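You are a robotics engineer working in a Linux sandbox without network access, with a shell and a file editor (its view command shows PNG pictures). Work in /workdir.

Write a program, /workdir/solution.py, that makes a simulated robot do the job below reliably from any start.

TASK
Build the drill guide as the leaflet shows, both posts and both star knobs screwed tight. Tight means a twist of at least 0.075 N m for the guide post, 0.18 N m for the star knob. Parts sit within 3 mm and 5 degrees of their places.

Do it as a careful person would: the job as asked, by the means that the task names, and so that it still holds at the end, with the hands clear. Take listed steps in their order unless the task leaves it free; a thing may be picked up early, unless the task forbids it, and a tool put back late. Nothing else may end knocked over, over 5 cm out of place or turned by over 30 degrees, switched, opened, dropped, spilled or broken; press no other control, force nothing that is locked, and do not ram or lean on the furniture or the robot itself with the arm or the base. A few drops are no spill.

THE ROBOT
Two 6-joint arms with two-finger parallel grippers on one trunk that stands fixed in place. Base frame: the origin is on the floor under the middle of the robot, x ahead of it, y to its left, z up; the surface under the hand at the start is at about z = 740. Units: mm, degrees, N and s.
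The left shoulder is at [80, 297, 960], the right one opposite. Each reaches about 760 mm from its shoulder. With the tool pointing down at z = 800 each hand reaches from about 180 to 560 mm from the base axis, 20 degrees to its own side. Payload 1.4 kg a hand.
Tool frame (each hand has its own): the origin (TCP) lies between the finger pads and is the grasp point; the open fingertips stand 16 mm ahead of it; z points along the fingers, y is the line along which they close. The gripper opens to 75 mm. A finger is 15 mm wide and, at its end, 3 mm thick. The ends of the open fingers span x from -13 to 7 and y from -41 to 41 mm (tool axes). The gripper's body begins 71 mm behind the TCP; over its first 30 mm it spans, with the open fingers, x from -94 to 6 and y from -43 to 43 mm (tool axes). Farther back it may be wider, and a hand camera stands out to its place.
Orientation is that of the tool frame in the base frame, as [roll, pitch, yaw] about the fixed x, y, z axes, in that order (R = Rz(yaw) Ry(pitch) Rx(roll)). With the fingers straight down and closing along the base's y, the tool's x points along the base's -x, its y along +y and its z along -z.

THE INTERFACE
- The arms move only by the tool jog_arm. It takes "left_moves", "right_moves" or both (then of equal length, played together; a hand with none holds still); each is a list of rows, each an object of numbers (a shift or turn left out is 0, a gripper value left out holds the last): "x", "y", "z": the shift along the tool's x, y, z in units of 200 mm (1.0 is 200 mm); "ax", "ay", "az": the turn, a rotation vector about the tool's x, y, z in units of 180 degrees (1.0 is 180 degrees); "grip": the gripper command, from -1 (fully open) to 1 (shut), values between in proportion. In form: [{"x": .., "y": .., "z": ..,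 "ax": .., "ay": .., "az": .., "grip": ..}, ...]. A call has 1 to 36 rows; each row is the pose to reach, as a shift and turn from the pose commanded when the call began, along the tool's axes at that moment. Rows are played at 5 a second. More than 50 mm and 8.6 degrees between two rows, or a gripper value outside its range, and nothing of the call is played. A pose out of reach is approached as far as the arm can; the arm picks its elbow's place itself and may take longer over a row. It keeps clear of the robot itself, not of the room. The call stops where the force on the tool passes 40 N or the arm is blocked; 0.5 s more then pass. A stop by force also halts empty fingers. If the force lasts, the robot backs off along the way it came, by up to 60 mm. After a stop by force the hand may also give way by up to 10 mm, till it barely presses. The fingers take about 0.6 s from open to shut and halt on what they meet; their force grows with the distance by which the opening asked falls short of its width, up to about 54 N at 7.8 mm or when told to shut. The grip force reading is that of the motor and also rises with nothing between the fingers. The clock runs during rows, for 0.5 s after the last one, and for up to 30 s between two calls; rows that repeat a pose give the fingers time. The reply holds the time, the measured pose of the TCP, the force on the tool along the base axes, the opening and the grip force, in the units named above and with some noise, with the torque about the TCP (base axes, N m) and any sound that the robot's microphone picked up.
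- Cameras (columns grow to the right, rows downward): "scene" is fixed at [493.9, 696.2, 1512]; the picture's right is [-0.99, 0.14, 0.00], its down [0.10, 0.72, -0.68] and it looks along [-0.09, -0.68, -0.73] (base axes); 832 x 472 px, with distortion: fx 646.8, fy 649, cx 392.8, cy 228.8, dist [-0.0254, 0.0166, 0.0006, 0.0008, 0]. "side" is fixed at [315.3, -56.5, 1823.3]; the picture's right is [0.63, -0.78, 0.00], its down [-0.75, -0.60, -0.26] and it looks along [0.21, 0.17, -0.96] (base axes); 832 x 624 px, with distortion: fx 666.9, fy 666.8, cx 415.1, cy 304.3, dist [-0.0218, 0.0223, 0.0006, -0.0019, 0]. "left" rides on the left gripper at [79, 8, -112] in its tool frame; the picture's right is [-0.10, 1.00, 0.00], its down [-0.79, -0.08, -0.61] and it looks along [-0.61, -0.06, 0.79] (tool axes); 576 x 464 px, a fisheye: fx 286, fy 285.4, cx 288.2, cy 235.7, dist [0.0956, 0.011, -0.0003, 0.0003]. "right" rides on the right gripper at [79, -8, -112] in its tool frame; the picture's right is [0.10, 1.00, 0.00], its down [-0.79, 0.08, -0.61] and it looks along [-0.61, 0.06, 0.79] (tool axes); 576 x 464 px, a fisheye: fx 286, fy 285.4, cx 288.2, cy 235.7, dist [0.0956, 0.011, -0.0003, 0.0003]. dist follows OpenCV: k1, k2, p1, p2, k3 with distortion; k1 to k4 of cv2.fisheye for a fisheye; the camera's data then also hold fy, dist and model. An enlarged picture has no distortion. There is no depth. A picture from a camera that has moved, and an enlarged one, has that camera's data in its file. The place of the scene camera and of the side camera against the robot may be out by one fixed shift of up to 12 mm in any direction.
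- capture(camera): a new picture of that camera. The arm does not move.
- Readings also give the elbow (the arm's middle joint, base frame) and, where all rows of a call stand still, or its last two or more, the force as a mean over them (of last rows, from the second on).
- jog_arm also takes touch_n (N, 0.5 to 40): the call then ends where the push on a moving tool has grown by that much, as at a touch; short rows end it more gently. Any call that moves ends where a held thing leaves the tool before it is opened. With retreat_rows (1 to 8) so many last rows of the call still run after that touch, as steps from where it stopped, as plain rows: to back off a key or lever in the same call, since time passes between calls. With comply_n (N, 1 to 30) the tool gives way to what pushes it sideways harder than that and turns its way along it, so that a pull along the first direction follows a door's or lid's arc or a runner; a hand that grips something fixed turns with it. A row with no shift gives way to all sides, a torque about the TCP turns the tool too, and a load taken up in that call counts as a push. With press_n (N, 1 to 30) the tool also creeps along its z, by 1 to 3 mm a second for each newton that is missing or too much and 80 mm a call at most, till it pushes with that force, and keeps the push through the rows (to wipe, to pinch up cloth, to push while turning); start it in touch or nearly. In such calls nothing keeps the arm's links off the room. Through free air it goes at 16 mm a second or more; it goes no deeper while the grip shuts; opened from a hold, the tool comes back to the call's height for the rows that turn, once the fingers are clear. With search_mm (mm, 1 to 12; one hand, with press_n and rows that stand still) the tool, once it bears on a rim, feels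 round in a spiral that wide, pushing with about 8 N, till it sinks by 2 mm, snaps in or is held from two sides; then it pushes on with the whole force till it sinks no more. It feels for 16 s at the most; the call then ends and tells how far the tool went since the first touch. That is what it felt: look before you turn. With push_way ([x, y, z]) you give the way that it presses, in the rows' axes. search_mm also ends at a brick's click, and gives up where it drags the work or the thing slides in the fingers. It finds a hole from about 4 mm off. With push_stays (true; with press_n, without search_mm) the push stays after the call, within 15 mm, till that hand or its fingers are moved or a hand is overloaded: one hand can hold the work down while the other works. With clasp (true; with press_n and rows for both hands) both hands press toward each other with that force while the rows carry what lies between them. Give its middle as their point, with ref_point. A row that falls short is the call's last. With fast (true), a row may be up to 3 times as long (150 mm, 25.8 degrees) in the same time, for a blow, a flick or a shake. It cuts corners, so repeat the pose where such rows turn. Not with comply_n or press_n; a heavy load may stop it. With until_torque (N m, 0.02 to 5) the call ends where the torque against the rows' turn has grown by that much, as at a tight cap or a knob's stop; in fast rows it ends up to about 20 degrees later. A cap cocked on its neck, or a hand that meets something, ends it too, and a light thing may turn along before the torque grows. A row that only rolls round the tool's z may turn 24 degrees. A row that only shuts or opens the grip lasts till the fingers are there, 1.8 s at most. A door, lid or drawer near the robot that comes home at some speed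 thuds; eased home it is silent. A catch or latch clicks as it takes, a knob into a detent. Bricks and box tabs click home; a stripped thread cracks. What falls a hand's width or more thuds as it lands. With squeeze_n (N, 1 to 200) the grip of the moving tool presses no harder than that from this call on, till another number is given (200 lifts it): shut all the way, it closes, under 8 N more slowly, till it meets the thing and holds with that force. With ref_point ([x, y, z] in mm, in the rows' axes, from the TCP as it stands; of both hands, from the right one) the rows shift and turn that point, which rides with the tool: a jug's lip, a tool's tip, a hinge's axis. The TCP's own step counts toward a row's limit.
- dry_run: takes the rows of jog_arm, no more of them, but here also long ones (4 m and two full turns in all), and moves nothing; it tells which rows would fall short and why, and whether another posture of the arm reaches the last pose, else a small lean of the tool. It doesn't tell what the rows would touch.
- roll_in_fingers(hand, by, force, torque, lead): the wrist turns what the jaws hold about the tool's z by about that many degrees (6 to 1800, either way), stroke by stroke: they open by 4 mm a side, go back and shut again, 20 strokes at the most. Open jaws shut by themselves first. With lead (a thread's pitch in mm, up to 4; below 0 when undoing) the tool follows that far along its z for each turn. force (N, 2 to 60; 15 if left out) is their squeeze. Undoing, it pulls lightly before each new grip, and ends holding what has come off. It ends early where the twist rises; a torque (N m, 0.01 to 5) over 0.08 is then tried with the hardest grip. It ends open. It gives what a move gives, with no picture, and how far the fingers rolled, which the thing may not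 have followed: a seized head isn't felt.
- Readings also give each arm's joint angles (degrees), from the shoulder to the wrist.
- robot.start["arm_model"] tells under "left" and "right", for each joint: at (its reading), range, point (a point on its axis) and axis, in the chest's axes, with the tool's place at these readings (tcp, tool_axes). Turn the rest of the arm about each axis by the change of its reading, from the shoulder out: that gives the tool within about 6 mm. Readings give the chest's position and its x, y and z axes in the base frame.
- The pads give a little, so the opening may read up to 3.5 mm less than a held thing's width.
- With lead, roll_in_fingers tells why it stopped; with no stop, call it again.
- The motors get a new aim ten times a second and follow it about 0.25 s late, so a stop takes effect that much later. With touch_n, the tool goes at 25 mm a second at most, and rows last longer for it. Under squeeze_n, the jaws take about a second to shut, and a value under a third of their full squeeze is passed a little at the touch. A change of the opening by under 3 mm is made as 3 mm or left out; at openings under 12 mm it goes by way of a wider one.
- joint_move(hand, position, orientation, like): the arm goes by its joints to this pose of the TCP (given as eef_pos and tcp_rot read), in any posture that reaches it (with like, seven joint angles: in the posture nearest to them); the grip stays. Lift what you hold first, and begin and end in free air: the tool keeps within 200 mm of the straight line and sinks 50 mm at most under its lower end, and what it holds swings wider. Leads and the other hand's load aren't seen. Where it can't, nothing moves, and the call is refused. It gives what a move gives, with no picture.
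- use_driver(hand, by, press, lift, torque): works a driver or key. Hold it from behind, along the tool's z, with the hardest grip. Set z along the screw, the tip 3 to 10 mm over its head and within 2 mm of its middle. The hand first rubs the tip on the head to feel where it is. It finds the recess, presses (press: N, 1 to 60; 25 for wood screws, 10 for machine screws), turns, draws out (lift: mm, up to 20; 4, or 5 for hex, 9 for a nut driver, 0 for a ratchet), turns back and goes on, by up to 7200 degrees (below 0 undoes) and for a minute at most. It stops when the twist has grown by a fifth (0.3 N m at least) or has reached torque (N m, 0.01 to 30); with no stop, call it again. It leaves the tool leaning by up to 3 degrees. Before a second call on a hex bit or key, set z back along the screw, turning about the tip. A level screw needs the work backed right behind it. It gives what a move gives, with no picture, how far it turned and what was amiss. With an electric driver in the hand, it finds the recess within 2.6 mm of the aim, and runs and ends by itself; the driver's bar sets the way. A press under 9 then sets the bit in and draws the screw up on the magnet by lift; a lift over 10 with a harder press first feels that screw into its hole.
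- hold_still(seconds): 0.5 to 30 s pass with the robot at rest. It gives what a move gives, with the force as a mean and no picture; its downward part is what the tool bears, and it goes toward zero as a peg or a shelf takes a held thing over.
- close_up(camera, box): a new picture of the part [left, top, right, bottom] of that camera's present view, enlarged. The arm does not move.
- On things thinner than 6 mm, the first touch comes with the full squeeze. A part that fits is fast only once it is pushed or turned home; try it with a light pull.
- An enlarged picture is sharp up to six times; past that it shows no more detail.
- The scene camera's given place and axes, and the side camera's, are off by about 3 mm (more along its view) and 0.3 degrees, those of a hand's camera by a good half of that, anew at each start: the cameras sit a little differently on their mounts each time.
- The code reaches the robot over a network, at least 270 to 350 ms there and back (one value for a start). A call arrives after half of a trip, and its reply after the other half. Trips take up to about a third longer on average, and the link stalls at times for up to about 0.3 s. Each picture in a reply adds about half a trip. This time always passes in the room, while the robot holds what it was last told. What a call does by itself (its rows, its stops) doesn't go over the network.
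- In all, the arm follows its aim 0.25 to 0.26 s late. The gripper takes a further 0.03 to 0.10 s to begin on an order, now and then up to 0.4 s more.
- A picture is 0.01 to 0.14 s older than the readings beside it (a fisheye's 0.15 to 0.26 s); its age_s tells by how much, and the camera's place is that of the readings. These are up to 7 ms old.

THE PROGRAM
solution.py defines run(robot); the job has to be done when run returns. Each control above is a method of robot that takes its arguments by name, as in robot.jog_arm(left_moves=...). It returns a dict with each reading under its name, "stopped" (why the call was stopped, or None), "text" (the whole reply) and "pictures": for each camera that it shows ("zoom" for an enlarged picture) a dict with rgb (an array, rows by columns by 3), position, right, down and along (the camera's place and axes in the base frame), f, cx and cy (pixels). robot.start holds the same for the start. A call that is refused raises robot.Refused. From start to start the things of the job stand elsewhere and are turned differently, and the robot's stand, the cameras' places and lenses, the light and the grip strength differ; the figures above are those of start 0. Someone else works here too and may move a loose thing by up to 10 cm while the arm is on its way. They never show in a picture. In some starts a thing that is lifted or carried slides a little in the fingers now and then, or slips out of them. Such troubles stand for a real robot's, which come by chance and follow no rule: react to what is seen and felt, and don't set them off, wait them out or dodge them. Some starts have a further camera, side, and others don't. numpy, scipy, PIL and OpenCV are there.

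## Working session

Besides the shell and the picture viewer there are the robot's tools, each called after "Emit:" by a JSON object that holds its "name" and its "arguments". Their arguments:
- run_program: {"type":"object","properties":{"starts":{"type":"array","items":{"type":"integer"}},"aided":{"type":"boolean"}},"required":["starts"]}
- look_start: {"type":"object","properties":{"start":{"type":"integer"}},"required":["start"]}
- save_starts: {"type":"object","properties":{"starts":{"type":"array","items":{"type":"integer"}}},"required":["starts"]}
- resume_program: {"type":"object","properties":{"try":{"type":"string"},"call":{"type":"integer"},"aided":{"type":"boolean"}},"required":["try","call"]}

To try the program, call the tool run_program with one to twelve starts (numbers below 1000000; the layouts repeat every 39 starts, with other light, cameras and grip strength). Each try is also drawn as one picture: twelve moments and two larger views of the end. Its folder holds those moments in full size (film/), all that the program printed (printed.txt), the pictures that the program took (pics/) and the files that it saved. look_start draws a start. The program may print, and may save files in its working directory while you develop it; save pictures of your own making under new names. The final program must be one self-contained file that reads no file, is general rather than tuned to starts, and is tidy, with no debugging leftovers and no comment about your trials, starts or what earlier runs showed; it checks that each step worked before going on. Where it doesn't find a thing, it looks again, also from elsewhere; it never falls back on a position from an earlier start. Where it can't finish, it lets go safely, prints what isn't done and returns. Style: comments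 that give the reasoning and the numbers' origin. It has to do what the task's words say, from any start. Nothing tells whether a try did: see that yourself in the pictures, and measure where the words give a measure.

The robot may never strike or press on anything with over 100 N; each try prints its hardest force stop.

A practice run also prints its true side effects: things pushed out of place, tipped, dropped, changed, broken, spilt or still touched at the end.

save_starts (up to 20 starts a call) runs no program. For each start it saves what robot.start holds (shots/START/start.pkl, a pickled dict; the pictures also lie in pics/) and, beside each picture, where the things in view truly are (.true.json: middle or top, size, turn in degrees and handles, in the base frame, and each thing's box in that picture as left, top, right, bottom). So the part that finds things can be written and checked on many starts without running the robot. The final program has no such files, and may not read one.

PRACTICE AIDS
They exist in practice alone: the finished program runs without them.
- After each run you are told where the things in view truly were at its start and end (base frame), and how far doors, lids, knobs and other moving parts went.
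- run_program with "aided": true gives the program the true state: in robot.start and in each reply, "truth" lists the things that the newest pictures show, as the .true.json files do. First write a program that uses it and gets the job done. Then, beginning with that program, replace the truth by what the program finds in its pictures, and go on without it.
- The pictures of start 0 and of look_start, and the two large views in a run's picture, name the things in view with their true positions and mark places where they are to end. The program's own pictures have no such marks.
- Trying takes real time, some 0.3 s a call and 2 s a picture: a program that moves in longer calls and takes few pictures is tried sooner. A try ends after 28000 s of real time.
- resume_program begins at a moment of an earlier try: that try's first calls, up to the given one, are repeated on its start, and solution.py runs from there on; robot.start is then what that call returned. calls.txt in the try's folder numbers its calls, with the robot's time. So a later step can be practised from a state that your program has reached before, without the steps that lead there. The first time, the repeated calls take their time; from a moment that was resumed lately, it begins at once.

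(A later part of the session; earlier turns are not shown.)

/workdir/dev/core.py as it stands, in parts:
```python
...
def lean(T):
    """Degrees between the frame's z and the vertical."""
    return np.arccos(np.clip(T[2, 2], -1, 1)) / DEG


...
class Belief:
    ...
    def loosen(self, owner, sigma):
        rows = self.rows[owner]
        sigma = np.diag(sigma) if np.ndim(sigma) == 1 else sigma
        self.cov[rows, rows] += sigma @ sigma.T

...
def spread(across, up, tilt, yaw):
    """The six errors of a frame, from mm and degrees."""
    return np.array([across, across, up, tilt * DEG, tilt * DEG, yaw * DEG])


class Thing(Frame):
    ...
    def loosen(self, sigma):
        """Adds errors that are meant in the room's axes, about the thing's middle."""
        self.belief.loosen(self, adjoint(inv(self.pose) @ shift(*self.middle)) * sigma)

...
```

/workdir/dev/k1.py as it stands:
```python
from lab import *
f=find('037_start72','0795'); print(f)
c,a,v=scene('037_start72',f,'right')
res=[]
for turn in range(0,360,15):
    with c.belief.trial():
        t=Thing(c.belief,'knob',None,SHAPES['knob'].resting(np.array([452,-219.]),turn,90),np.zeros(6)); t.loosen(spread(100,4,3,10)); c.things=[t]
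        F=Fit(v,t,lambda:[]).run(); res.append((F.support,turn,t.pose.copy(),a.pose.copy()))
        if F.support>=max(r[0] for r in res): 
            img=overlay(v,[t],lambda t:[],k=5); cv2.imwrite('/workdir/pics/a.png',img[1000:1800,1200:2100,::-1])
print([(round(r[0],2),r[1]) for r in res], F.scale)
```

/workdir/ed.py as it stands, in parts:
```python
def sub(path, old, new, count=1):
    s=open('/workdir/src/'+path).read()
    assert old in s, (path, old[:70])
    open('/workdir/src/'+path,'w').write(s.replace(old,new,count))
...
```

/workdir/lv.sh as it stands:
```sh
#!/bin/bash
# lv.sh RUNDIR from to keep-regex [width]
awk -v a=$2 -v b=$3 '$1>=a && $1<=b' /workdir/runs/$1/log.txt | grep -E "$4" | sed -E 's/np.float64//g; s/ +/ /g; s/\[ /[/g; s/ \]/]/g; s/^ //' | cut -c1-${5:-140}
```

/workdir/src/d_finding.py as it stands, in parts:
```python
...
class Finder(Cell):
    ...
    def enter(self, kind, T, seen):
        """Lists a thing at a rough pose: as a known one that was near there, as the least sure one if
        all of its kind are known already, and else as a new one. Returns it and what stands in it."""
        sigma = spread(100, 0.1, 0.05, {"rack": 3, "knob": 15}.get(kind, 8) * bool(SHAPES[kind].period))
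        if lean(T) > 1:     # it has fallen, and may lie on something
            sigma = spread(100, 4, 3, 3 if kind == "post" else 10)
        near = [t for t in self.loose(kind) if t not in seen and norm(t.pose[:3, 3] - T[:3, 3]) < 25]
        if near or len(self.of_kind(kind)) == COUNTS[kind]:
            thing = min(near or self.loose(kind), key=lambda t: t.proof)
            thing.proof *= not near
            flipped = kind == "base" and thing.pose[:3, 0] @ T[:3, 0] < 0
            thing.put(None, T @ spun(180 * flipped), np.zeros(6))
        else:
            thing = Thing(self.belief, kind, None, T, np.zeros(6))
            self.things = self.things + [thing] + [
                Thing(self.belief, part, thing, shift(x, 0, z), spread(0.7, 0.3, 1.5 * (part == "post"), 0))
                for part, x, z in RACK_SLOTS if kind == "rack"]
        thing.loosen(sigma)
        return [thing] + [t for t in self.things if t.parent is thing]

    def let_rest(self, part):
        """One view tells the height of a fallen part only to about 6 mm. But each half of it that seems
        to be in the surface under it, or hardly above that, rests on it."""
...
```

View /workdir/pics/a.png

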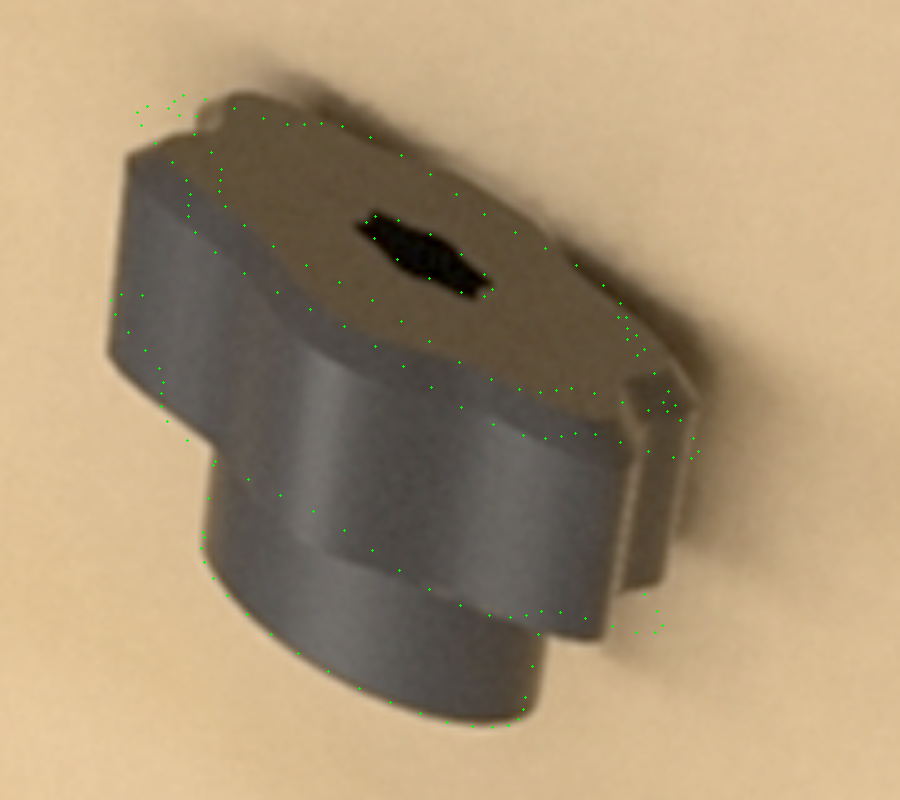

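```bash
cd /workdir/dev; sed -i 's/t.loosen(spread(100,4,3,10));/t.loosen(spread(100,4,3,10)); c.belief.loosen(t,spread(0,0,0,15));/; s/range(0,360,15)/range(0,360,30)/' k1.py; time python3 k1.py; grep -n 'Shape("' ../src/a_geometry.py | cut -c1-110
```

```text
/workdir/runs/037_start72/pics/858_zoom.png
[(np.float64(0.24), 0), (np.float64(0.25), 30), (np.float64(0.23), 60), (np.float64(0.33), 90), (np.float64(0.2), 120), (np.float64(0.17), 150), (np.float64(0.18), 180), (np.float64(0.21), 210), (np.float64(0.28), 240), (np.float64(0.65), 270), (np.float64(0.27), 300), (np.float64(0.19), 330)] 2.4181109335136823
272:    s = Shape("teal", 180)
294:    s = Shape("steel").tube(9.4, 20, 32).tube(6, 0, 20)
300:    s = Shape("steel").tube(6 * k, POST_FOOT, POST_SHOULDER - 1).tube(4.9 * k, 0.5, POST_FOOT)
315:    s = Shape("steel").tube(9.5, 0, 55, bore=7.5)
321:    s = Shape("teal", 180).box((-50, 50), (-8.6, 8.6), (52, 76.7))
344:    s = Shape("red", 180).tube(35.85, 0, 16, bore=25.9)
358:    s = Shape("black", 60).tube(8.5, 0, 9).circle(8.5, 0.2, trust=0.05).circle(3.2, 20)
369:    s = Shape("wood", 360).box((-95, 95), (-40, 40), (0, 34), 12)
real	0m9.858s
user	0m9.815s
sys	0m0.240s
```

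View /workdir/pics/a.png

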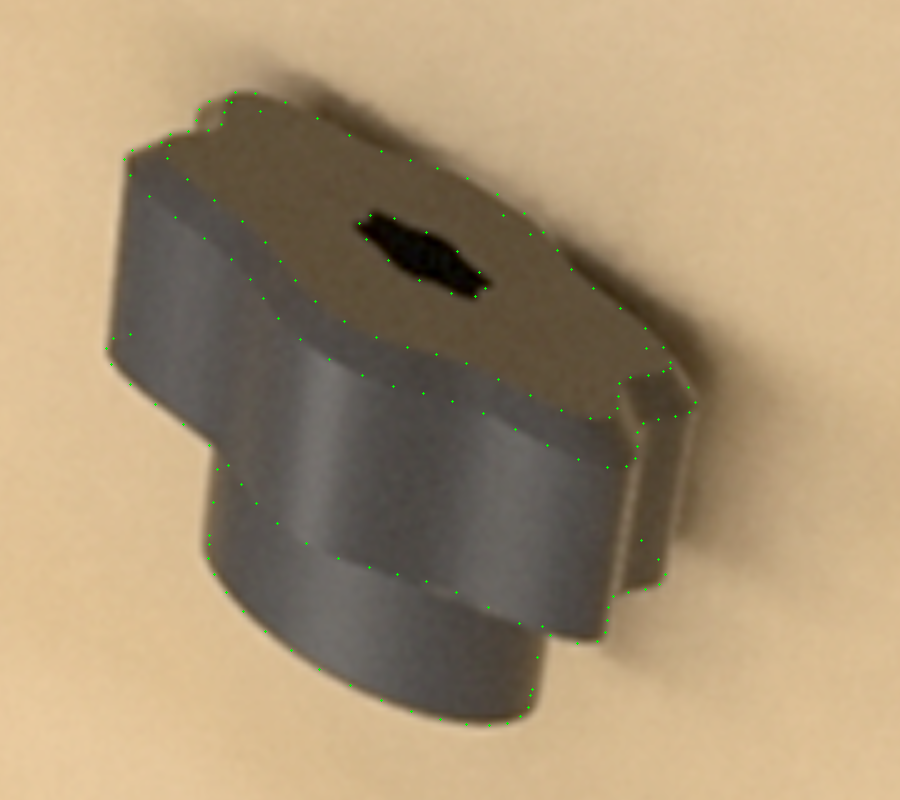

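```bash
cd /workdir; cat > /tmp/e1.py <<'E'
from ed import *
sub('src/d_finding.py','''        thing.loosen(sigma)
        return [thing] + [t for t in self.things if t.parent is thing]
''','''        thing.loosen(sigma)
        if kind == "knob" and lean(T) > 1:      # it rolls, and stops with its lobes anywhere
            self.belief.loosen(thing, spread(0, 0, 0, 15))
        return [thing] + [t for t in self.things if t.parent is thing]
''')
E
PYTHONPATH=. python3 /tmp/e1.py; cat dev/x13.py; cat src/f_job.py
```

```text
"""Chosen steps of the job; practises recovery by opening the hand on the way."""
from dbg import *
import traceback,resource,json
class J(Dev,Job):
    drop=False; cut=None
    def call(s,name,**kw):
        if s.cut is not None and name=='jog_arm':
            key=[k for k in kw if k.endswith('_moves')][0]; rows=kw[key]; k=min(s.cut,len(rows)-2); s.cut=None
            arm=s.arms[key[0]=='r']; rows=[dict(r,grip=-1.0 if i>=k else 1.0) for i,r in enumerate(rows[:k+3])]
            super().call(name,**{key:rows+rows[-1:]*6}); arm.aim=arm.read
            part=arm.held; lost=Slipped(part,'was dropped'); arm.held=None; s.forget(part)
            s.note('INJECT drop',part.kind,lost.near,k,len(kw[key])); raise lost
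        return super().call(name,**kw)
    def put(s,arm,place):
        if s.drop: s.drop=False; s.cut=int(s.rng.integers(*s.cfg.get('rows',(2,8))))
        super().put(arm,place)
    def screw(s,place,*a):
        if place.kind in s.cfg['screw']: super().screw(place,*a)
    def build(s):
        n=os.path.basename(os.getcwd()).split('start')[1]
        s.cfg=json.load(open('/workdir/dev/plans.json'))[n]; s.rng=np.random.default_rng(int(n)+s.cfg.get('seed',0))
        s.persist(s.survey,tries=2); s.persist(s.draw_base_near,tries=5); s.steps=s.leaflet(s.of_kind('base')[0])
        for i in s.cfg['steps']:
            place=s.steps[i]; s.note('=====',place.kind); s.drop=i in s.cfg['drop']
            try: s.persist(s.build_in,place,tries=s.cfg.get('tries',6))
            except Failed as e:
                s.note('GAVE UP',e); s.clear_away()
                if place.kind in s.cfg['screw'] or place.kind in ('yoke',): return
                for t in s.loose(place.kind)[:1]: t.fitted=True
def run(robot):
    s=J(robot); s.truth=robot.start.get('truth',{}); t0=time.time()
    try:
        try: s.build()
        except Failed as e: s.note('GAVE UP',e)
        s.clear_away()
    except Exception: s.note('CRASH',traceback.format_exc())
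    s.note('END',sum(p.done for p in s.steps),'real %.0f cpu %.0f rss %d'%(time.time()-t0,time.process_time(),resource.getrusage(0).ru_maxrss/1000))


# ---------------------------------------------------------------------------------------------
# The job
# ---------------------------------------------------------------------------------------------

POST_TOP = BOSS_TOP - POST_FOOT + POST_LENGTH
SHOULDER = BOSS_TOP - POST_FOOT + POST_SHOULDER
# The pitch in mm, the rise of the twist that ends a stroke in N m, and the squeeze in N. The task
# asks for 0.075 and 0.18 N m.
THREADS = {"post": (1.5, 0.1, 40), "knob": (1.0, 0.2, 24)}
# Here both hands reach the tops of both posts with the fingers nearly upright.
WORK_SPOT = np.array([360.0, 0.0])


class Job(Hands):
    def __init__(self, robot):
        super().__init__(robot)
        self.steps = []

    @staticmethod
    def leaflet(base):
        """The leaflet's steps, in their order. The play at a gate includes the chamfers."""
        both = (-POST_X, POST_X)
        return ([Place(base, "insert", 0, POCKET_FLOOR, [(16, 1.9)]), Place(base, "bush", 0, 9, [(29, 2.0)])]
                + [Place(base, "post", x, BOSS_TOP - POST_FOOT, [(BOSS_TOP, 1.7)], thread=4.8) for x in both]
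                + [Place(base, "seat", x, BOSS_TOP, [(POST_TOP, 4), (SHOULDER, 1.2)]) for x in both]
                + [Place(base, "spring", x, BOSS_TOP + 14, [(POST_TOP, 4), (SHOULDER, 2)]) for x in both]
                + [Place(base, "carriage", 0, 47, [(POST_TOP, 3.5), (SHOULDER, 1.5)], both, under=48),
                   Place(base, "yoke", 0, SHOULDER + 0.7, [(POST_TOP, 0.9)], both)]
                + [Place(base, "knob", x, SHOULDER + 16.7, [(POST_TOP, 1.0)], thread=6.3) for x in both])

    def persist(self, action, *arguments, tries=12):
        """Does a step, and begins it anew after a trouble; what was lost is sought first."""
        lost = None
        for left in reversed(range(tries)):
            try:
                if lost:
                    self.search(lost.kind, lost.near)
                return action(*arguments)
            except Failed as trouble:
                self.note("FAILED", trouble)  # DBG
                if not left:
                    raise
                print("Trying again:", trouble)
                lost = trouble if isinstance(trouble, Lost) else None

    def free_room(self, part, T, enough):
        """How far the part, in the pose T, would be from all other things."""
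        return clearance([(part.shape, T)], [(t.shape, t.pose) for t in self.things if t is not part], enough)

    def draw_base_near(self):
        """Sets the bare base square before the robot, where there is room round it."""
        if not self.of_kind("base"):
            self.search("base", WORK_SPOT)
        base = self.of_kind("base")[0]

        def cost(T):
            askew = np.arcsin(abs(T[0, 0])) / DEG
            return norm(T[:2, 3] - WORK_SPOT) + askew + 3 * (35 - self.free_room(base, T, 35))

        poses = [base.shape.resting(WORK_SPOT + (x, y), turn, 0) for x in range(-40, 61, 20)
                 for y in range(-60, 61, 20) for turn in (75, 90, 105)]
        T = min((T for T in poses if self.free_room(base, T, 35) > 15), key=cost, default=base.pose)
        self.note("spot", T[:2, 3], heading(T[:, 0]), cost(T), cost(base.pose))  # DBG
        for arm in self.arms:
            if arm.held:
                return self.set_down(arm, T @ spun(180 * (base.pose[:3, 0] @ T[:3, 0] < 0)))
        if cost(T) < cost(base.pose) - 25:
            self.carry(base, [T])

    def rearrange(self, part, plan):
        """Lays a part that can't be built in as it lies somewhere handier: upright if a hand can do
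        that, and else where the plan for it is best. The table leaves the hand about 85 degrees to
        swing through, so a part that is upside down is laid on its side first."""
        standing = {"post": (), "carriage": (), "spring": (0,), "bush": (0,)}.get(part.kind, (0, 10, 18))
        spots = []
        for arm in sorted(self.arms, key=lambda a: norm(a.shoulder - part.middle)):
            side = np.sign(arm.shoulder[1])
            points = [np.array([x, side * y]) for x in range(280, 521, 40) for y in range(160, 481, 40)]
            spot = max(points, key=lambda p: self.free_room(part, part.shape.resting(p, 0, 0), 150)
                       - norm(p - [420, side * 300]) / 4)
            spots.append((spot, heading(arm.shoulder[:2] - spot) + 90))

        def poses(tilt):
            found = [part.shape.resting(spot, azimuth + turn, tilt)
                     for spot, azimuth in spots for turn in range(0, 360, 45 if tilt else 360)]
            return [T for T in found if self.free_room(part, T, 12) > 10]

        def prospect(T):
            with self.belief.trial():
                part.put(None, T, np.zeros(6))
                return plan(part)[0]

        if lean(part.pose) > 135:
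            return self.carry(part, (T for tilt in (90, 100, 108) for T in poses(tilt)))
        return (self.carry(part, (T for tilt in standing for T in poses(tilt)))
                or lean(part.pose) > 45 and self.carry(part, sorted(poses(LYING[part.kind]), key=prospect, reverse=True)))

    def fetch(self, place):
        """Returns the arm that holds a part for the place, picking one up if need be."""
        for arm in self.arms:
            if arm.held:
                return arm
        grip = GRIPS[place.kind]

        @functools.cache
        def leaving(part, arm, *hold):
            return self.ease_of_putting(part, place, arm, grip.way(*hold))

        def plan(part):
            return self.plan(part, grip, self.takes(part, grip, True), functools.partial(leaving, part), place.turns)

        # A part is laid elsewhere once if the hold on it would be very poor, and again if there is none.
        for least in (-30, -np.inf, -np.inf, None):
            if not self.loose(place.kind):
                self.search(place.kind, place.pose[:3, 3])
            parts = self.loose(place.kind)
            # One that hangs in the work, or has fallen and may lie across it, has to be dealt with first.
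            parts = [part for part in parts if part.root is place.base or lean(part.pose) > 12] or parts
            (score, arm, way, _), part = max(((plan(part), part) for part in parts), key=lambda pair: pair[0][0])
            arm and plan(part) and self.note("plan", *self.planned)  # DBG
            if least is None or score > least or not self.rearrange(part, plan):
                break
        if arm is None:
            raise Lost(part, "can't be brought to its place from where it seems to be")
        self.grasp(arm, part, grip, way)
        return arm

    def build_in(self, place):
        if place.part is None:
            arm = self.fetch(place)
            try:
                self.put(arm, place)
            except Slipped as slip:
                if norm((slip.near - place.pose[:3, 3])[:2]) > 30:
                    raise
                # It fell right over its place, and may have gone in.
                part = Thing(self.belief, place.kind, place.base, place.local @ shift(z=place.thread), np.zeros(6))
                self.things = self.things + [part]
                self.release(arm)
                self.back_off(arm, part)
                place.base.doubt(3)
                self.confirm(place, part, [arm])
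        if place.thread:
            self.screw(place, *THREADS[place.kind])
        place.done = True

    def build(self):
        self.persist(self.survey, tries=2)
        self.persist(self.draw_base_near, tries=5)
        self.steps = self.leaflet(self.of_kind("base")[0])
        for place in self.steps:
            self.note("=====", place.kind)  # DBG
            self.persist(self.build_in, place)

    def clear_away(self):
        """Puts back what a hand still holds, or else sets it down where it is, and takes both hands away."""
        for arm in self.arms:
            with contextlib.suppress(Failed):
                if arm.held:
                    self.set_down(arm, arm.source)
            with contextlib.suppress(Failed):
                if part := arm.held:
                    self.lower(arm, shift(z=TABLE - arm.pose[2, 3]) @ arm.pose)
                    self.release(arm)
                    part.hand_over(None)
                    self.back_off(arm, part, 50)
            with contextlib.suppress(Failed):
                self.park(arm)


def run(robot):
    job = Job(robot)
    try:
        job.build()
    except Exception as trouble:    # whatever went wrong, the hands are to let go safely
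        print("Stopped:", trouble)
    job.clear_away()
    undone = [place.kind for place in job.steps if not place.done] if job.steps else ["the whole guide"]
    print("Not done: " + ", ".join(undone) if undone else "The drill guide is built.")Traceback (most recent call last):
  File "/tmp/e1.py", line 2, in <module>
    sub('src/d_finding.py','''        thing.loosen(sigma)
    ~~~^^^^^^^^^^^^^^^^^^^^^^^^^^^^^^^^^^^^^^^^^^^^^^^^^^
            return [thing] + [t for t in self.things if t.parent is thing]
            ^^^^^^^^^^^^^^^^^^^^^^^^^^^^^^^^^^^^^^^^^^^^^^^^^^^^^^^^^^^^^^
    ...<3 lines>...
            return [thing] + [t for t in self.things if t.parent is thing]
            ^^^^^^^^^^^^^^^^^^^^^^^^^^^^^^^^^^^^^^^^^^^^^^^^^^^^^^^^^^^^^^
    ''')
    ^^^^
  File "/workdir/ed.py", line 2, in sub
    s=open('/workdir/src/'+path).read()
      ~~~~^^^^^^^^^^^^^^^^^^^^^^
FileNotFoundError: [Errno 2] No such file or directory: '/workdir/src/src/d_finding.py'
```

```bash
cd /workdir; cat src/e_hands.py
```

```text
# ---------------------------------------------------------------------------------------------
# Taking parts and putting them in place
# ---------------------------------------------------------------------------------------------

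TILTS = (0, 10, 20, 28, 36, 44, 52, 60)
ALL_ROUND = range(0, 360, 10)
ACROSS = [a + b for a in (0, 180) for b in range(-50, 51, 10)]      # fingers clear of the two posts
CREEP = 3.3     # mm that a press of 6 N or more goes through free air in each row but the first


class Grip:
    """How a kind of part is held: its width between the pads, how high over its foot the fingers
    end, the squeeze, the hand's best tilt, and the ways that it may point in the part's frame.
    A part that has fallen over is held at one of the waists, which are heights over its foot."""

    def __init__(self, width, low, squeeze, waists, tilt=10, azimuths=ALL_ROUND, lobes=0, flat=0):
        self.width, self.low, self.squeeze, self.waists = width, low, squeeze, waists
        self.tilt, self.azimuths = tilt, azimuths
        # Six-sided things: how much wider they are over their corners, and an azimuth that meets two
        # flats. Taken at another, they turn in the fingers.
        self.lobes, self.flat = lobes, flat
        self.opening = min(width + lobes + 14, 75)

    def holds(self, gap):
        """Whether fingers that stopped at this gap are on the part. The pads give by up to 3.5 mm."""
        return self.width - 4 < gap < self.width + self.lobes + 2

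    def way(self, azimuth, tilt, height=None, short=0):
        """The tool's pose in the part's frame. The fingers may stop some mm short of the hold."""
        c, s = np.cos(tilt * DEG), np.sin(tilt * DEG)
        if height is None and self.low is None:     # a post: its top is to stay 13 mm from the gripper
            height = POST_LENGTH - 46 / c - TIP[2] * c
        elif height is None:    # the fingertip's lowest corner is 4 mm beyond TIP and 6 mm aside
            height = self.low + 4 * c + 6 * s
        return tool_pose(UP * height, azimuth, tilt) @ shift(z=-TIP[2] - short)

    def off_flat(self, azimuth):
        """How far the part will turn in fingers that close on it at this azimuth."""
        return ((azimuth - self.flat + 30) % 60 - 30) * bool(self.lobes)

    def fallen_holds(self, shape, T):
        """The holds on a part that lies: from above, nearly level, and clear of the table."""
        tips = [(x, side * (self.opening / 2 + y), 16) for x in (-6, 6) for y in (0, 2.6) for side in (-1, 1)]
        for azimuth, tilt, height in itertools.product(self.azimuths, range(-180, 180, 6), self.waists):
            tool = T @ self.way(azimuth, tilt, height)
            if tool[2, 2] < -0.55 and abs(tool[2, 1]) < 0.52:
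                short = max(int(np.ceil((apply(tool, tips)[:, 2].min() - TABLE - 1.2) / tool[2, 2])), 0)
                # The pads still have to reach beyond the part's axis.
                if (4 - short) * abs(np.sin(tilt * DEG)) + 6 * abs(np.cos(tilt * DEG)) > 2.5 and short < 7:
                    half = (self.width + self.lobes) / 2 + 1.5
                    fingers = [(SHAPES["finger" + sign], tool @ shift(0, y, -short)) for sign, y in (("+", half), ("-", -half))]
                    if clearance(fingers, [(shape, T)], 1) > 0.3:
                        yield azimuth, tilt, height, short

    def choices(self, part, putting):
        """The cost, and the arguments for way(), of each hold on the part; cheapest first. The hand's
        tilt counts as it will be when the part is put in, or else as it is when it is taken."""
        T = part.pose
        holds = itertools.product(self.azimuths, TILTS, [None], [0]) if lean(T) < 12 else self.fallen_holds(part.shape, T)
        costs = []
        for hold in holds:
            tool = T @ self.way(*hold)
            tilt = (hold[1] - self.tilt) / 12 if putting or lean(T) < 12 else (180 - lean(tool)) / 25
            costs.append((tilt ** 2 + (self.off_flat(hold[0]) / 7) ** 2 + (tool[2, 1] / 0.2) ** 2, hold))
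        return sorted(costs, key=lambda pair: pair[0])


# At a tilt of 10 degrees a push from below goes through the wrist's axes. At other tilts the soft
# wrist gives way, and the part is carried sideways. Seats and springs want more tilt: with it the
# hand can take them farther down their posts.
GRIPS = {
    "base": Grip(57.7, 10.2, 54, [], 8, ACROSS),    # by the rim round its pocket
    "insert": Grip(44, 13.5, 35, [12, 18]), "bush": Grip(18.8, 22.5, 40, [25]),
    "post": Grip(12, None, 45, [90]), "seat": Grip(26, 2.5, 25, [7], 30), "spring": Grip(19.4, 28, 18, [32], 20),
    "carriage": Grip(10, 85.5, 54, [94], 15, lobes=1.5, flat=30),     # by its shank
    "yoke": Grip(71.7, 3, 40, [8], 10, ACROSS),
    "knob": Grip(25.5, 7, 35, [13], lobes=4),
}
# To move it about on the table, a fallen carriage is held by its chuck, and a post by either end too.
SHIFTING_GRIPS = dict(GRIPS, carriage=Grip(34, 28, 54, [28]), post=Grip(12, None, 54, [30, 85, 135]))


class Place:
    """Where a part belongs, in the frame of the base. Coming down, the part has to pass narrow gates:
    each is the height of a rim in the work, and the play that the part has there. They stand at
    each x in mouths, and meet the part at under above its foot. A threaded part stands short of
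    home by thread until it is screwed."""

    def __init__(self, base, kind, x, z, gates, mouths=None, under=0.0, thread=0.0):
        self.base, self.kind, self.local = base, kind, shift(x, 0, z)
        self.under, self.thread = under, thread
        self.gates = [(level - z - under, play) for level, play in gates]
        self.entry = self.gates[0][0]
        self.mouths = [shift(m, 0, gates[0][0]) for m in mouths or [x]]
        self.turns = (0, 180) if mouths else ALL_ROUND
        self.falls = kind in ("seat", "spring")     # it is let go on its post, and slides home
        # The height down to which the hand has to be able to follow the part, at least.
        self.followed = self.entry - 45 if self.falls else 35 * (kind == "carriage")
        self.part, self.tries, self.stuck, self.done = None, 0, 0, False

    @property
    def pose(self):
        return self.base.pose @ self.local

    def watched(self):
        """For each mouth, the corners of the space round it."""
        corners = list(itertools.product((-13, 13), (-13, 13), (-10, 22)))
        return [apply(self.base.pose @ mouth, corners) for mouth in self.mouths]

    def miss(self, part):
        """How far the part is from here: mm sideways, mm above, and degrees of lean."""
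        T = inv(self.pose) @ part.pose
        return norm(T[:2, 3]), T[2, 3], lean(T)


class Hands(Finder):
    def __init__(self, robot):
        super().__init__(robot)
        self.attempts = []      # the tool's poses for the grasps that have not come off

    # Planning --------------------------------------------------------------------------------

    def ease(self, arm, poses, gap, close):
        """How well the arm can work at all these poses: 0 with 14 mm of room, a straight wrist and
        a bent elbow. With the elbow nearly straight, its play puts the hand 5 mm off, unseen."""
        if any(apply(poses[0], SHAPES[name].skin)[:, 2].min() < TABLE + 2 for name in ("camera", "gripper")):
            return -np.inf
        postures = list(itertools.takewhile(lambda q: q is not None, map(arm.posture, poses)))
        if len(postures) < len(poses):
            return -np.inf
        room = min(self.room(arm, q, gap, 14, close, alone=True) for q in postures)
        if room < 2:
            return -np.inf
        q = postures[0]
        cramped = any(arm.posture(T, 8) is None for T in poses)
        stretched = max(4.5 - min(arm.bend(q) for q in postures) / (10 * DEG), 0)
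        return 6 * np.log(room / 14) - 1.5 * abs(q[5]) - 2 * abs(q[4] - np.pi / 2) - 2 * cramped - stretched ** 2

    def ease_of_taking(self, arm, part, grip, T):
        """For the tool at the pose T. A grasp within about 30 mm and 30 degrees of one that failed may well fail too."""
        close = [part, part.parent] + self.of_kind("rest") * (part.kind == "carriage")
        alike = sum(np.exp(-norm(difference(T, failed) / spread(30, 30, 30, 30)) ** 2) for failed in self.attempts)
        return self.ease(arm, [T, self.stand_off(part, T), shift(z=35) @ T], grip.opening, close) - 5 * alike

    def touched(self, part, place):
        """What the fingers and the part come close to at the place: all of the work but the far post."""
        return [part] + [t for t in self.family(place.base)
                         if t.kind != "post" or abs(t.local[0, 3] - place.local[0, 3]) < 70]

    def ease_of_putting(self, part, place, arm, way):
        """For the tool at that pose in the frame of the place."""
        poses = [shift(z=height) @ place.pose @ way for height in (place.entry + 22, place.followed)]
        return self.ease(arm, poses, GRIPS[part.kind].opening, self.touched(part, place))

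    def takes(self, part, grip, putting):
        """The grip's choices on the part as it is now, and how well an arm can take it by each."""
        T = part.pose
        return grip.choices(part, putting), functools.cache(
            lambda arm, *hold: self.ease_of_taking(arm, part, grip, T @ grip.way(*hold)))

    def plan(self, part, grip, takes, leaving, turns):
        """How best to take the part and leave it with one of these turns about its own axis: the score,
        the arm, the tool's pose in the part's frame, and the turn. Leaving rates an arm and a hold."""
        best, (choices, taking) = (-np.inf, None, None, None), takes
        for arm in sorted(self.arms, key=lambda a: norm(a.shoulder - part.middle)):
            for cost, (azimuth, *others) in choices:
                if -cost - 1 < best[0] or cost > 50:
                    break
                score = taking(arm, azimuth, *others) - cost
                if score > best[0]:
                    aligned = azimuth - grip.off_flat(azimuth)
                    ease, turn = max((leaving(arm, (aligned + turn) % 360, *others), turn) for turn in turns)
                    if score + ease > best[0]:
                        best = score + ease, arm, grip.way(azimuth, *others), turn
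                        hold = azimuth, *others  # DBG
            if best[0] > -8:
                break
        self.planned = best[1] and (part.kind, best[1].side, best[0], hold)  # DBG
        return best

    # Taking and setting down -----------------------------------------------------------------

    @staticmethod
    def way_out(part, T):
        """Tall things are come at and left along the fingers, as their tops are in the way above."""
        tall = part.kind in ("post", "spring") or (part.kind == "seat" and part.root.kind == "base")
        return -T[:3, 2] if tall else UP

    def stand_off(self, part, T):
        """Where the hand first looks at the part, before it goes to T. In a new posture it may be 12 mm
        off, so the fingertips stay above the top of a post."""
        far = 80 if part.kind == "post" and T[2, 2] < -0.9 else 50
        return shift(*(far * self.way_out(part, T))) @ T

    def back_off(self, arm, part, distance=30):
        self.move(arm, shift(*(distance * self.way_out(part, arm.pose))) @ arm.pose, pace=0.3)

    def check_hold(self, arm):
        """Measures anew how the part lies in the fingers, where it may have slid. False if it can't be seen."""
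        part = arm.held
        part.doubt(1.5)
        view = self.picture(arm, apply(part.pose, part.shape.skin), 20)

        def support(slide):
            with self.belief.trial():
                part.local = part.local @ shift(z=-slide)
                part.doubt(2 * bool(slide))
                return (part.support if self.fit(view, [part]) else 0) - 0.06 * bool(slide)

        # A post that has slid lengthwise still fits well where it was, so other heights are tried.
        if part.kind == "post" and lean(part.pose) < 45 and support(0) < 0.66:
            slide = max(range(-24, 41, 8), key=support)
            self.note("  SLID", slide)  # DBG
            part.local = part.local @ shift(z=-slide)
            part.doubt(2 * bool(slide))
        return bool(self.fit(view, [part], doubts=(4, 12)))

    def release(self, arm):
        arm.held = None
        self.set_gap(arm, arm.grip.opening, rest=2)

    def grasp(self, arm, part, grip, way):
        """Takes the part with the tool at that pose in the part's frame, and lifts it clear."""
        expected, out = part.middle, self.way_out(part, part.pose @ way)
        self.attempts.append(part.pose @ way)
        self.park(self.other(arm))
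        self.travel(arm, self.stand_off(part, part.pose @ way), grip.opening)
        # It, or something beside it, may have been moved while the hand was on its way.
        part.loosen(spread(1 if part.parent else 3, 0, 0, 2 * bool(part.shape.period)))
        plain = part in self.scan(arm) and part.support > SURE      # enlarged, a spring's outline is ragged
        if not self.look(arm, [part], border=25, doubts=(6,)) and (part.missed or not plain):
            raise Lost(part)
        if norm(part.middle - expected) > 25 or self.ease_of_taking(arm, part, grip, part.pose @ way) == -np.inf:
            raise Failed("things have moved round the %s" % part.kind)
        for height, within, pace in ((20, 1.2, 0.5), (0, 0.8, 0.3)):
            self.settle(arm, shift(*(height * out)) @ part.pose @ way, within, pace=pace)
            if not self.look(arm, [part], doubts=(2,)) and part.missed:
                self.back_off(arm, part, 50 - height)
                raise Lost(part)
        self.settle(arm, part.pose @ way, 1.5, pace=0.3)
        self.tell(part)  # DBG
        self.note("at grasp", difference(part.pose @ way, arm.pose) * [1, 1, 1, 57, 57, 57], arm.force, "err", arm.pose[:3, 3] - arm.read[:3, 3])  # DBG
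        self.set_gap(arm, 0, squeeze_n=grip.squeeze)
        self.note("closed", arm.gap, self.reply[arm.side + "_gripper_force"], arm.force)  # DBG
        if not grip.holds(arm.gap):
            self.set_gap(arm, grip.opening)
            self.back_off(arm, part, 50)
            raise Lost(part, "did not come between the fingers")
        out, start = part.pose[:3, 2] if part.parent else UP, part.middle
        part.hand_over(arm)
        arm.held, arm.grip, arm.source = part, grip, part.pose
        self.belief.loosen(part, spread(0.8, 0.5, 0.7, 2 * bool(part.shape.period)))
        # A post stands 28 mm deep in the rack. It may slide in the fingers, so its rise is measured.
        for _ in range(3):
            if (rise := (part.middle - start) @ out) < 35:
                self.move(arm, shift(*((48 - rise) * out)) @ arm.pose, pace=0.3, rest=2)
                self.check_hold(arm)
        self.attempts.pop()
        self.note("lifted", arm.gap, arm.force, difference(inv(way), part.local) * [1, 1, 1, 57, 57, 57])  # DBG
        self.tell(part)  # DBG

    def lower(self, arm, goal, force=6):
< truncated lines 265-278 >
...d part in the pose T, on the table or on what it was taken from."""
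        part = arm.held
        self.travel(arm, shift(z=32) @ T @ inv(part.local))
        self.check_hold(arm)
        self.settle(arm, shift(z=32) @ T @ inv(part.local), pace=0.3, tries=2)
        self.lower(arm, shift(z=-10) @ T @ inv(part.local))
        self.release(arm)
        stable = LYING.get(part.kind, 0) * (lean(T) > 45)
        if 5 < abs(lean(T) - stable) < 40 and part.shape.period != 180:     # let go at a slant, it tips
            T = part.shape.resting(apply(T, part.shape.bounds[0]), heading(T[:, 2]) + 90, stable)
        part.put(None, T, np.zeros(6))
        part.loosen(spread(4, 0.1, 0.05, 3 * bool(part.shape.period)) if lean(T) < 25 else spread(6, 1, 1.5, 8))
        self.back_off(arm, part, 50)
        if not self.look(arm, [part], border=25, doubts=(8,)):
            raise Lost(part)
        self.tell(part)  # DBG

    def carry(self, part, poses):
        """Takes the part to the first of the poses on the table that a hand can bring it to, turned
        about its own axis in any way that leaves it the same. False if there is none."""
        grip, two_sided = SHIFTING_GRIPS[part.kind], part.shape.period == 180
        takes = self.takes(part, grip, False)
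        for T in poses:
            @functools.cache
            def leaving(arm, *hold):
                tool = T @ grip.way(*hold)      # a round part can be turned so that the fingers open level
                return self.ease_of_taking(arm, part, grip, tool) if two_sided or abs(tool[2, 1]) < 0.15 else -np.inf

            _, arm, way, turn = self.plan(part, grip, takes, leaving, (0, 180) if two_sided else ALL_ROUND)
            if arm:
                self.note("relay", *self.planned, "to", T[:3, 3], "%.0f" % lean(T))  # DBG
                self.grasp(arm, part, grip, way)
                self.set_down(arm, T @ spun(turn))
                return True
        return False

    # Putting ---------------------------------------------------------------------------------

    def guides(self, place):
        """The parts of the work that show best where the place is."""
        kinds = ("base", "post", "yoke") if place.mouths[0][2, 3] > POST_LENGTH else ("base", "insert")
        return [t for t in self.family(place.base) if t.kind in kinds]

    def put(self, arm, place):
        """Brings the held part over its place, lines it up by both hands' cameras, lowers it and lets go."""
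        part, base, helper, guides = arm.held, place.base, self.other(arm), self.guides(place)
        # After a try that failed, the hand comes from a somewhat other side.
        ease, turn = max((self.ease_of_putting(part, place, arm, spun(turn) @ inv(part.local))
                          + self.random.normal(0, min(place.tries, 1)), turn) for turn in place.turns)
        place.tries += 1
        if ease == -np.inf or (place.tries > 2 and part.missed):
            self.set_down(arm, arm.source)
            raise Failed("the %s lay too badly in the fingers" % part.kind)

        def target():
            """If the part keeps landing on the rim, the pictures err to one side; so the next tries are
            1 mm back, ahead, to the left and to the right, as the hand points."""
            way = -unit(arm.pose[:3, 0] * [1, 1, 0])
            ahead, left = ((0, 0), (0, 0), (-1, 0), (1, 0), (0, 1), (0, -1))[place.stuck % 6]
            return shift(*(ahead * way + left * cross(UP, way))) @ place.pose @ spun(turn)

        def goal(height):
            return shift(z=height) @ target() @ inv(part.local)

        def tell(tag):  # DBG
            T = inv(place.pose @ spun(turn)) @ part.pose  # DBG
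            self.note("  " + tag, T[:3, 3], rotvec(T) / DEG, "F", arm.force, "gap", arm.gap)  # DBG

        def aside():
            """The worst sideways miss of the part at the mouths."""
            T = inv(target()) @ part.pose
            ends = np.array([(mouth[0, 3] - place.local[0, 3], 0, place.under) for mouth in place.mouths])
            return norm((apply(T, ends) - ends)[:, :2]).max()

        def above():
            return place.miss(part)[1]

        def overview(looking):
            """Whether the work was seen."""
            found = [t for eye in looking for t in self.look(eye, guides + [part], border=20, doubts=(4, 12))]
            return any(t in guides for t in found)

        def line_up(gate, play):
            self.settle(arm, goal(gate + 9), 1.5, apply(part.local, place.under * UP), pace=0.3)
            if gate == place.entry:
                for eye, points in itertools.product(eyes, place.watched()):
                    self.look(eye, guides + [part], points, 20, (3,))
            tell("seen")  # DBG
            # A joint that reverses sticks for a while and bends the path. So every correction is
            # made on the way down, and the hand goes up again if the last one is not enough.
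            for height in (6, 3.8, 2.4, 1.2, 9, 6, 3.8, 2.4, 1.2):
                self.move(arm, goal(gate + height), pace=0.3)
                self.note("    step", height, "%.2f %.2f" % (aside(), above() - gate))  # DBG
                if above() < gate + 3.5 and aside() < play / 2:
                    break
            tell("hover")  # DBG

        self.travel(arm, goal(place.entry + 22))
        if not self.check_hold(arm):
            raise Failed("the %s can't be made out in the fingers" % part.kind)
        base.doubt(1)
        eyes, seen = [arm], overview([arm])
        postures = [arm.posture(goal(h), -10) for h in (place.entry, max(place.entry - 100, 0))]
        at_work = [solid for q in postures if q is not None for solid in arm.solids(q)]
        if self.watch_from_aside(helper, np.vstack(place.watched()), guides + [part], at_work):
            eyes.append(helper)
            seen |= overview([helper])
        if not seen:
            raise Lost(base)
        lowest = place.thread
        if place.followed:
            # The hand can follow only until the top of a post nears the gripper.
            lowest, close = place.gates[-1][0] - 6, self.touched(part, place)
            while lowest > 0 and (q := arm.posture(goal(lowest - 2), 2)) is not None and self.room(arm, q, None, 10, close) > 7:
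                lowest -= 2
        deepest = lowest - 8 * (lowest <= place.thread)     # a part that is taken home is pressed there
        gates = list(place.gates)
        for attempt in itertools.count():
            gate, play = gates[0]
            line_up(gate, play)
            self.lower(arm, goal(gates[1][0] + 14 if gates[1:] else deepest))
            tell("down")  # DBG
            if gates[1:] and above() < gate - 8:
                gates, place.stuck = gates[1:], 0
                continue
            if place.falls and not gates[1:]:
                # If it has caught on the post's shoulder, it tips in once it is free.
                self.note("  CAUGHT" if above() > gate - 4 else "  passed")  # DBG
                if above() > gate - 4:
                    self.move(arm, shift(z=2) @ arm.pose, pace=0.3)
                break
            base.doubt(1 + aside() / 2)
            part.doubt(1)
            seen = overview(eyes)
            tell("checked")  # DBG
            if (seen and not gates[1:] and above() < max(gate - 5, (gate + lowest) / 2)
                    and aside() < 4 and place.miss(part)[2] < 4):
                if above() > lowest + 3:
                    # It is in, and rubs: the hand goes to where the part now points, and pushes harder.
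                    # What is still short of home after that slides there once it is let go.
                    self.note("  RUBS", above())  # DBG
                    self.move(arm, goal(above()), pace=0.3)
                    self.lower(arm, goal(deepest), 10)
                    tell("pushed")  # DBG
                break
            self.note("  STUCK", above())  # DBG
            astray = aside() > 4
            place.stuck += 1
            if not seen or astray or attempt > 7:
                self.move(arm, shift(z=max(place.entry + 22 - above(), 0)) @ arm.pose, pace=0.3)
                raise Failed("the %s would not go in" % part.kind) if seen else Lost(base)
            self.move(arm, shift(z=max(gate + 12 - above(), 0)) @ arm.pose, pace=0.3)
            base.doubt(0.7)
            part.doubt(0.7)
        self.release(arm)
        part.put(base, place.local @ shift(z=place.thread) @ spun(turn), np.zeros(6))
        base.doubt(1)
        self.back_off(arm, part)
        self.confirm(place, part, eyes)

    def confirm(self, place, part, eyes):
        """Looks whether the part that was let go has settled in its place, or hangs at a gate."""
        poses = [part.local] + [shift(z=gate - place.thread) @ part.local for gate, _ in place.gates if gate > 15]
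        sigma = spread(0.7, 1.5, 1.5, 2 * bool(part.shape.period))
        points = np.vstack([apply(place.base.pose @ T, part.shape.skin) for T in poses[:1] + poses[-1:]])
        views = [self.picture(eye, points, 25) for eye in eyes]
        for view in views:
            self.fit(view, self.guides(place), doubts=(4,))
        supports = []
        for T in poses:
            with self.belief.trial():
                part.put(place.base, T, sigma)
                supports.append(sum(part.support for view in views if self.fit(view, [part])))
        part.put(place.base, poses[np.argmax(supports)], sigma)
        for view in views:
            self.fit(view, [part])
        off, above, tilt = place.miss(part)
        self.note("released", supports, np.array(place.miss(part)), self.true(part))  # DBG
        if not any(supports):
            lost = Lost(part, "is not in its place")
            self.forget(part)
            raise lost
        if off > 3 or above > place.thread + 3 or tilt > 6:
            raise Failed("the %s has not settled in its place" % part.kind)
        place.part, part.fitted = part, True

    # Screwing --------------------------------------------------------------------------------

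    def sweep(self, arm, place):
        """The best strokes round the part's axis: their score, tilt, first azimuth and length."""
        part, grip, best = place.part, GRIPS[place.kind], (0, 0, 0, 0)
        close = [part] + [t for t in self.family(place.base) if t.kind == "yoke"]
        for tilt in TILTS[:5]:
            poses = [shift(*place.pose[:3, 3]) @ grip.way(a, tilt) for a in ALL_ROUND]
            postures = [arm.posture(T) for T in poses]
            free = [q is not None and arm.posture(self.stand_off(part, T)) is not None and arm.bend(q) > 35 * DEG
                    and self.room(arm, q, grip.opening, 16, close, True, part) > 15 for T, q in zip(poses, postures)]
            for i in np.flatnonzero(free):
                n = 0
                while n < 16 and free[i - n - 1]:
                    n += 1
                roll = abs(postures[i - n // 2][5])
                best = max(best, (10 * n - 2.5 * abs(tilt - 10) - 10 * roll, tilt, 10 * i, 10 * n))
        return best

    def screw(self, place, pitch, tight, squeeze):
        """Turns the part clockwise, stroke by stroke, until it is home and the fingers slip on it."""
        part, grip = place.part, GRIPS[place.kind]
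        (_, tilt, first, span), arm = max(((self.sweep(arm, place), arm) for arm in self.arms), key=lambda s: s[0])
        self.note("sweep", arm.side, tilt, first, span)  # DBG
        if span < 30:
            raise Failed("no room to turn the %s" % part.kind)
        helper, guides = self.other(arm), [t for t in self.family(place.base) if t.kind in ("base", "yoke")]

        def way(turned):
            return shift(*place.pose[:2, 3], part.pose[2, 3]) @ grip.way(first - turned, tilt)

        def arc(start, end):
            return [arm.as_read(way(a)) for a in np.linspace(start, end, 2 + int(abs(end - start) / 7.9))[1:]]

        def stroke(length, **options):
            """Grips, turns, lets go and goes back. Returns how far it turned before a stop, or None."""
            place.base.doubt(1.2)
            self.belief.loosen(part, spread(0.05, 0.4, 0.1, 30 * bool(part.shape.period)))
            if not self.look(arm, guides + [part], doubts=(5,)):
                self.back_off(arm, part)
                raise Lost(place.base)
            self.settle(arm, way(0), 1.2, TIP, pace=0.5)
            self.set_gap(arm, 0, squeeze_n=squeeze, rest=0)
            if not grip.holds(arm.gap):
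                self.set_gap(arm, grip.opening)
                self.back_off(arm, part)
                raise Failed("the fingers did not close on the %s" % part.kind)
            before = arm.pose
            stopped = self.jog(arm, arc(0, length), rest=0, press_n=8, push_way=(-arm.read[2, :3]).tolist(), **options)
            turned = -difference(before, arm.pose)[5] / DEG
            self.note("stroke", squeeze, "%.0f" % turned, bool(stopped), self.reply[arm.side + "_wrist_torque"][2], "dz %.1f" % (arm.pose[2, 3] - before[2, 3]), "gap", arm.gap, "left %.2f" % place.miss(part)[1], self.true(part), self.true(place.base))  # DBG
            self.jog(arm, [arm.aim] + arc(turned, 0), grip.opening, rest=0)
            part.local = part.local @ shift(z=-np.clip(place.miss(part)[1], 0, pitch * turned / 360)) @ spun(-turned)
            return turned if stopped else None

        def is_home():
            """Twice the twist may also stop the hand early in the thread, so the height is measured anew."""
            self.belief.loosen(part, spread(0, 1.5, 0, 0))
            for eye in eyes:
                self.look(eye, guides + [part], foot, 20, (4,))
            self.note("  home?", place.miss(part)[1], part.support)  # DBG
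            return place.miss(part)[1] < 2

        self.park(helper)
        self.travel(arm, self.stand_off(part, way(0)), grip.opening)
        at_work = [solid for a in np.linspace(0, span, 7) for solid in arm.solids(arm.posture(way(a), -10))]
        foot = apply(place.pose, list(itertools.product((-16, 16), (-16, 16), (-5, 25))))
        eyes = [arm] + [helper] * self.watch_from_aside(helper, foot, guides + [part], at_work)
        stops = 0
        for _ in range(int(1.5 * place.thread / pitch * 360 / span) + 5):
            turned = stroke(span, until_torque=tight)
            stops = 0 if turned is None else stops + 1 if turned < 45 else 1
            if stops >= 2 and is_home():
                break
        else:
            if not is_home():
                self.back_off(arm, part)
                raise Failed("the %s does not go down its thread" % part.kind)
        # The torque reading is too rough to trust alone. Fingers that slip at this squeeze give
        # about twice the twist that is asked, and the thread bears much more.
        for _ in range(2):
            stroke(min(span, 65 if grip.lobes else 40))
        self.back_off(arm, part)
        self.note("screwed", np.array(place.miss(part)), self.true(part))  # DBG
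```

```bash
cd /workdir; sed -i "s#'src/d_finding.py'#'d_finding.py'#" /tmp/e1.py; PYTHONPATH=. python3 /tmp/e1.py; ./lv.sh 037_start71 104 170 "FAILED|released|believed|seen|hover|down|checked|plan|relay|viewpoint|fit .* bush" 150 | awk '!/fit/ || ($1>=124 && $1<=139)' | head -60
```

```text
104 157 FAILED the bush was dropped
109 164 bush believed [465.5 54.59 748.73] foot 745.5 lean 78.3 true [466. 54. 748.] [734. 763.] 81 -121.0
109 164 plan bush left -15.24 (90, -30, 25, 0)
118 183 bush believed [464.04 53.74 748.6] foot 745.6 lean 79.2 true [466. 54. 748.] [734. 763.] 81 -121.0
121 188 bush believed [462.19 53.79 795.93] foot 792.5 lean 77.6 true [465. 54. 794.] [780. 809.] 80 -122.0
124 195 fit left bush sup 0.57 n 21 sur 0.4 col 1.00 True
124 195 fit left bush sup 0.68 n 19 sur 0.9 col 1.00 DOUBT4ok
124 195 fit left bush sup 0.43 n 33 sur 1.1 col 1.00 DOUBT12False
124 195 no viewpoint
127 200 fit left bush sup 0.67 n 30 sur 1.4 col 1.00 True
127 200 fit left bush sup 0.71 n 30 sur 0.7 col 1.00 DOUBT3False
127 200 seen [1.08 -0.02 25.52] [-1.15 0.36 0.27] F [1.4 -2.7 -1.3] gap 17.8
130 205 hover [0.02 0.36 23.47] [0.06 0.14 0.12] F [2.6 -3.6 -0.7] gap 17.8
131 208 down [0.05 -2.16 0.49] [-0.84 -0.2 0.13] F [-1.31 1.77 3.43] gap 17.8
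132 208 checked [0.24 -0.04 2.64] [-0.86 0.11 -0.23] F [-1.31 1.77 3.43] gap 17.8
135 213 fit left bush sup 0.71 n 30 sur 0.3 col 1.00 True
135 213 fit left bush sup 0.92 n 30 sur 0.7 col 1.00 True
135 213 fit left bush sup 0.92 n 30 sur 0.7 col 1.00 True
135 213 released [0.71 0.92] [0.33 20.2 0.84] [362, -1] z749 t0 y58
135 213 FAILED the bush has not settled in its place
135 213 plan bush right -0.97 (300, 10, None, 0)
138 226 fit right bush sup 0.16 n 30 sur 1.3 col 1.00 False
139 226 fit right bush sup 0.24 n 95 sur 2.9 col 1.00 False
139 226 fit right bush sup 0.31 n 95 sur 1.7 col 1.00 DOUBT6False
139 226 FAILED the bush is no longer where it was
168 271 bush believed [739.78 243.43 748.49] foot 746.0 lean 81.2 true [362. -1. 765.] [749. 781.] 0 58.0
168 271 FAILED the bush can't be brought to its place from where it seems to be
```

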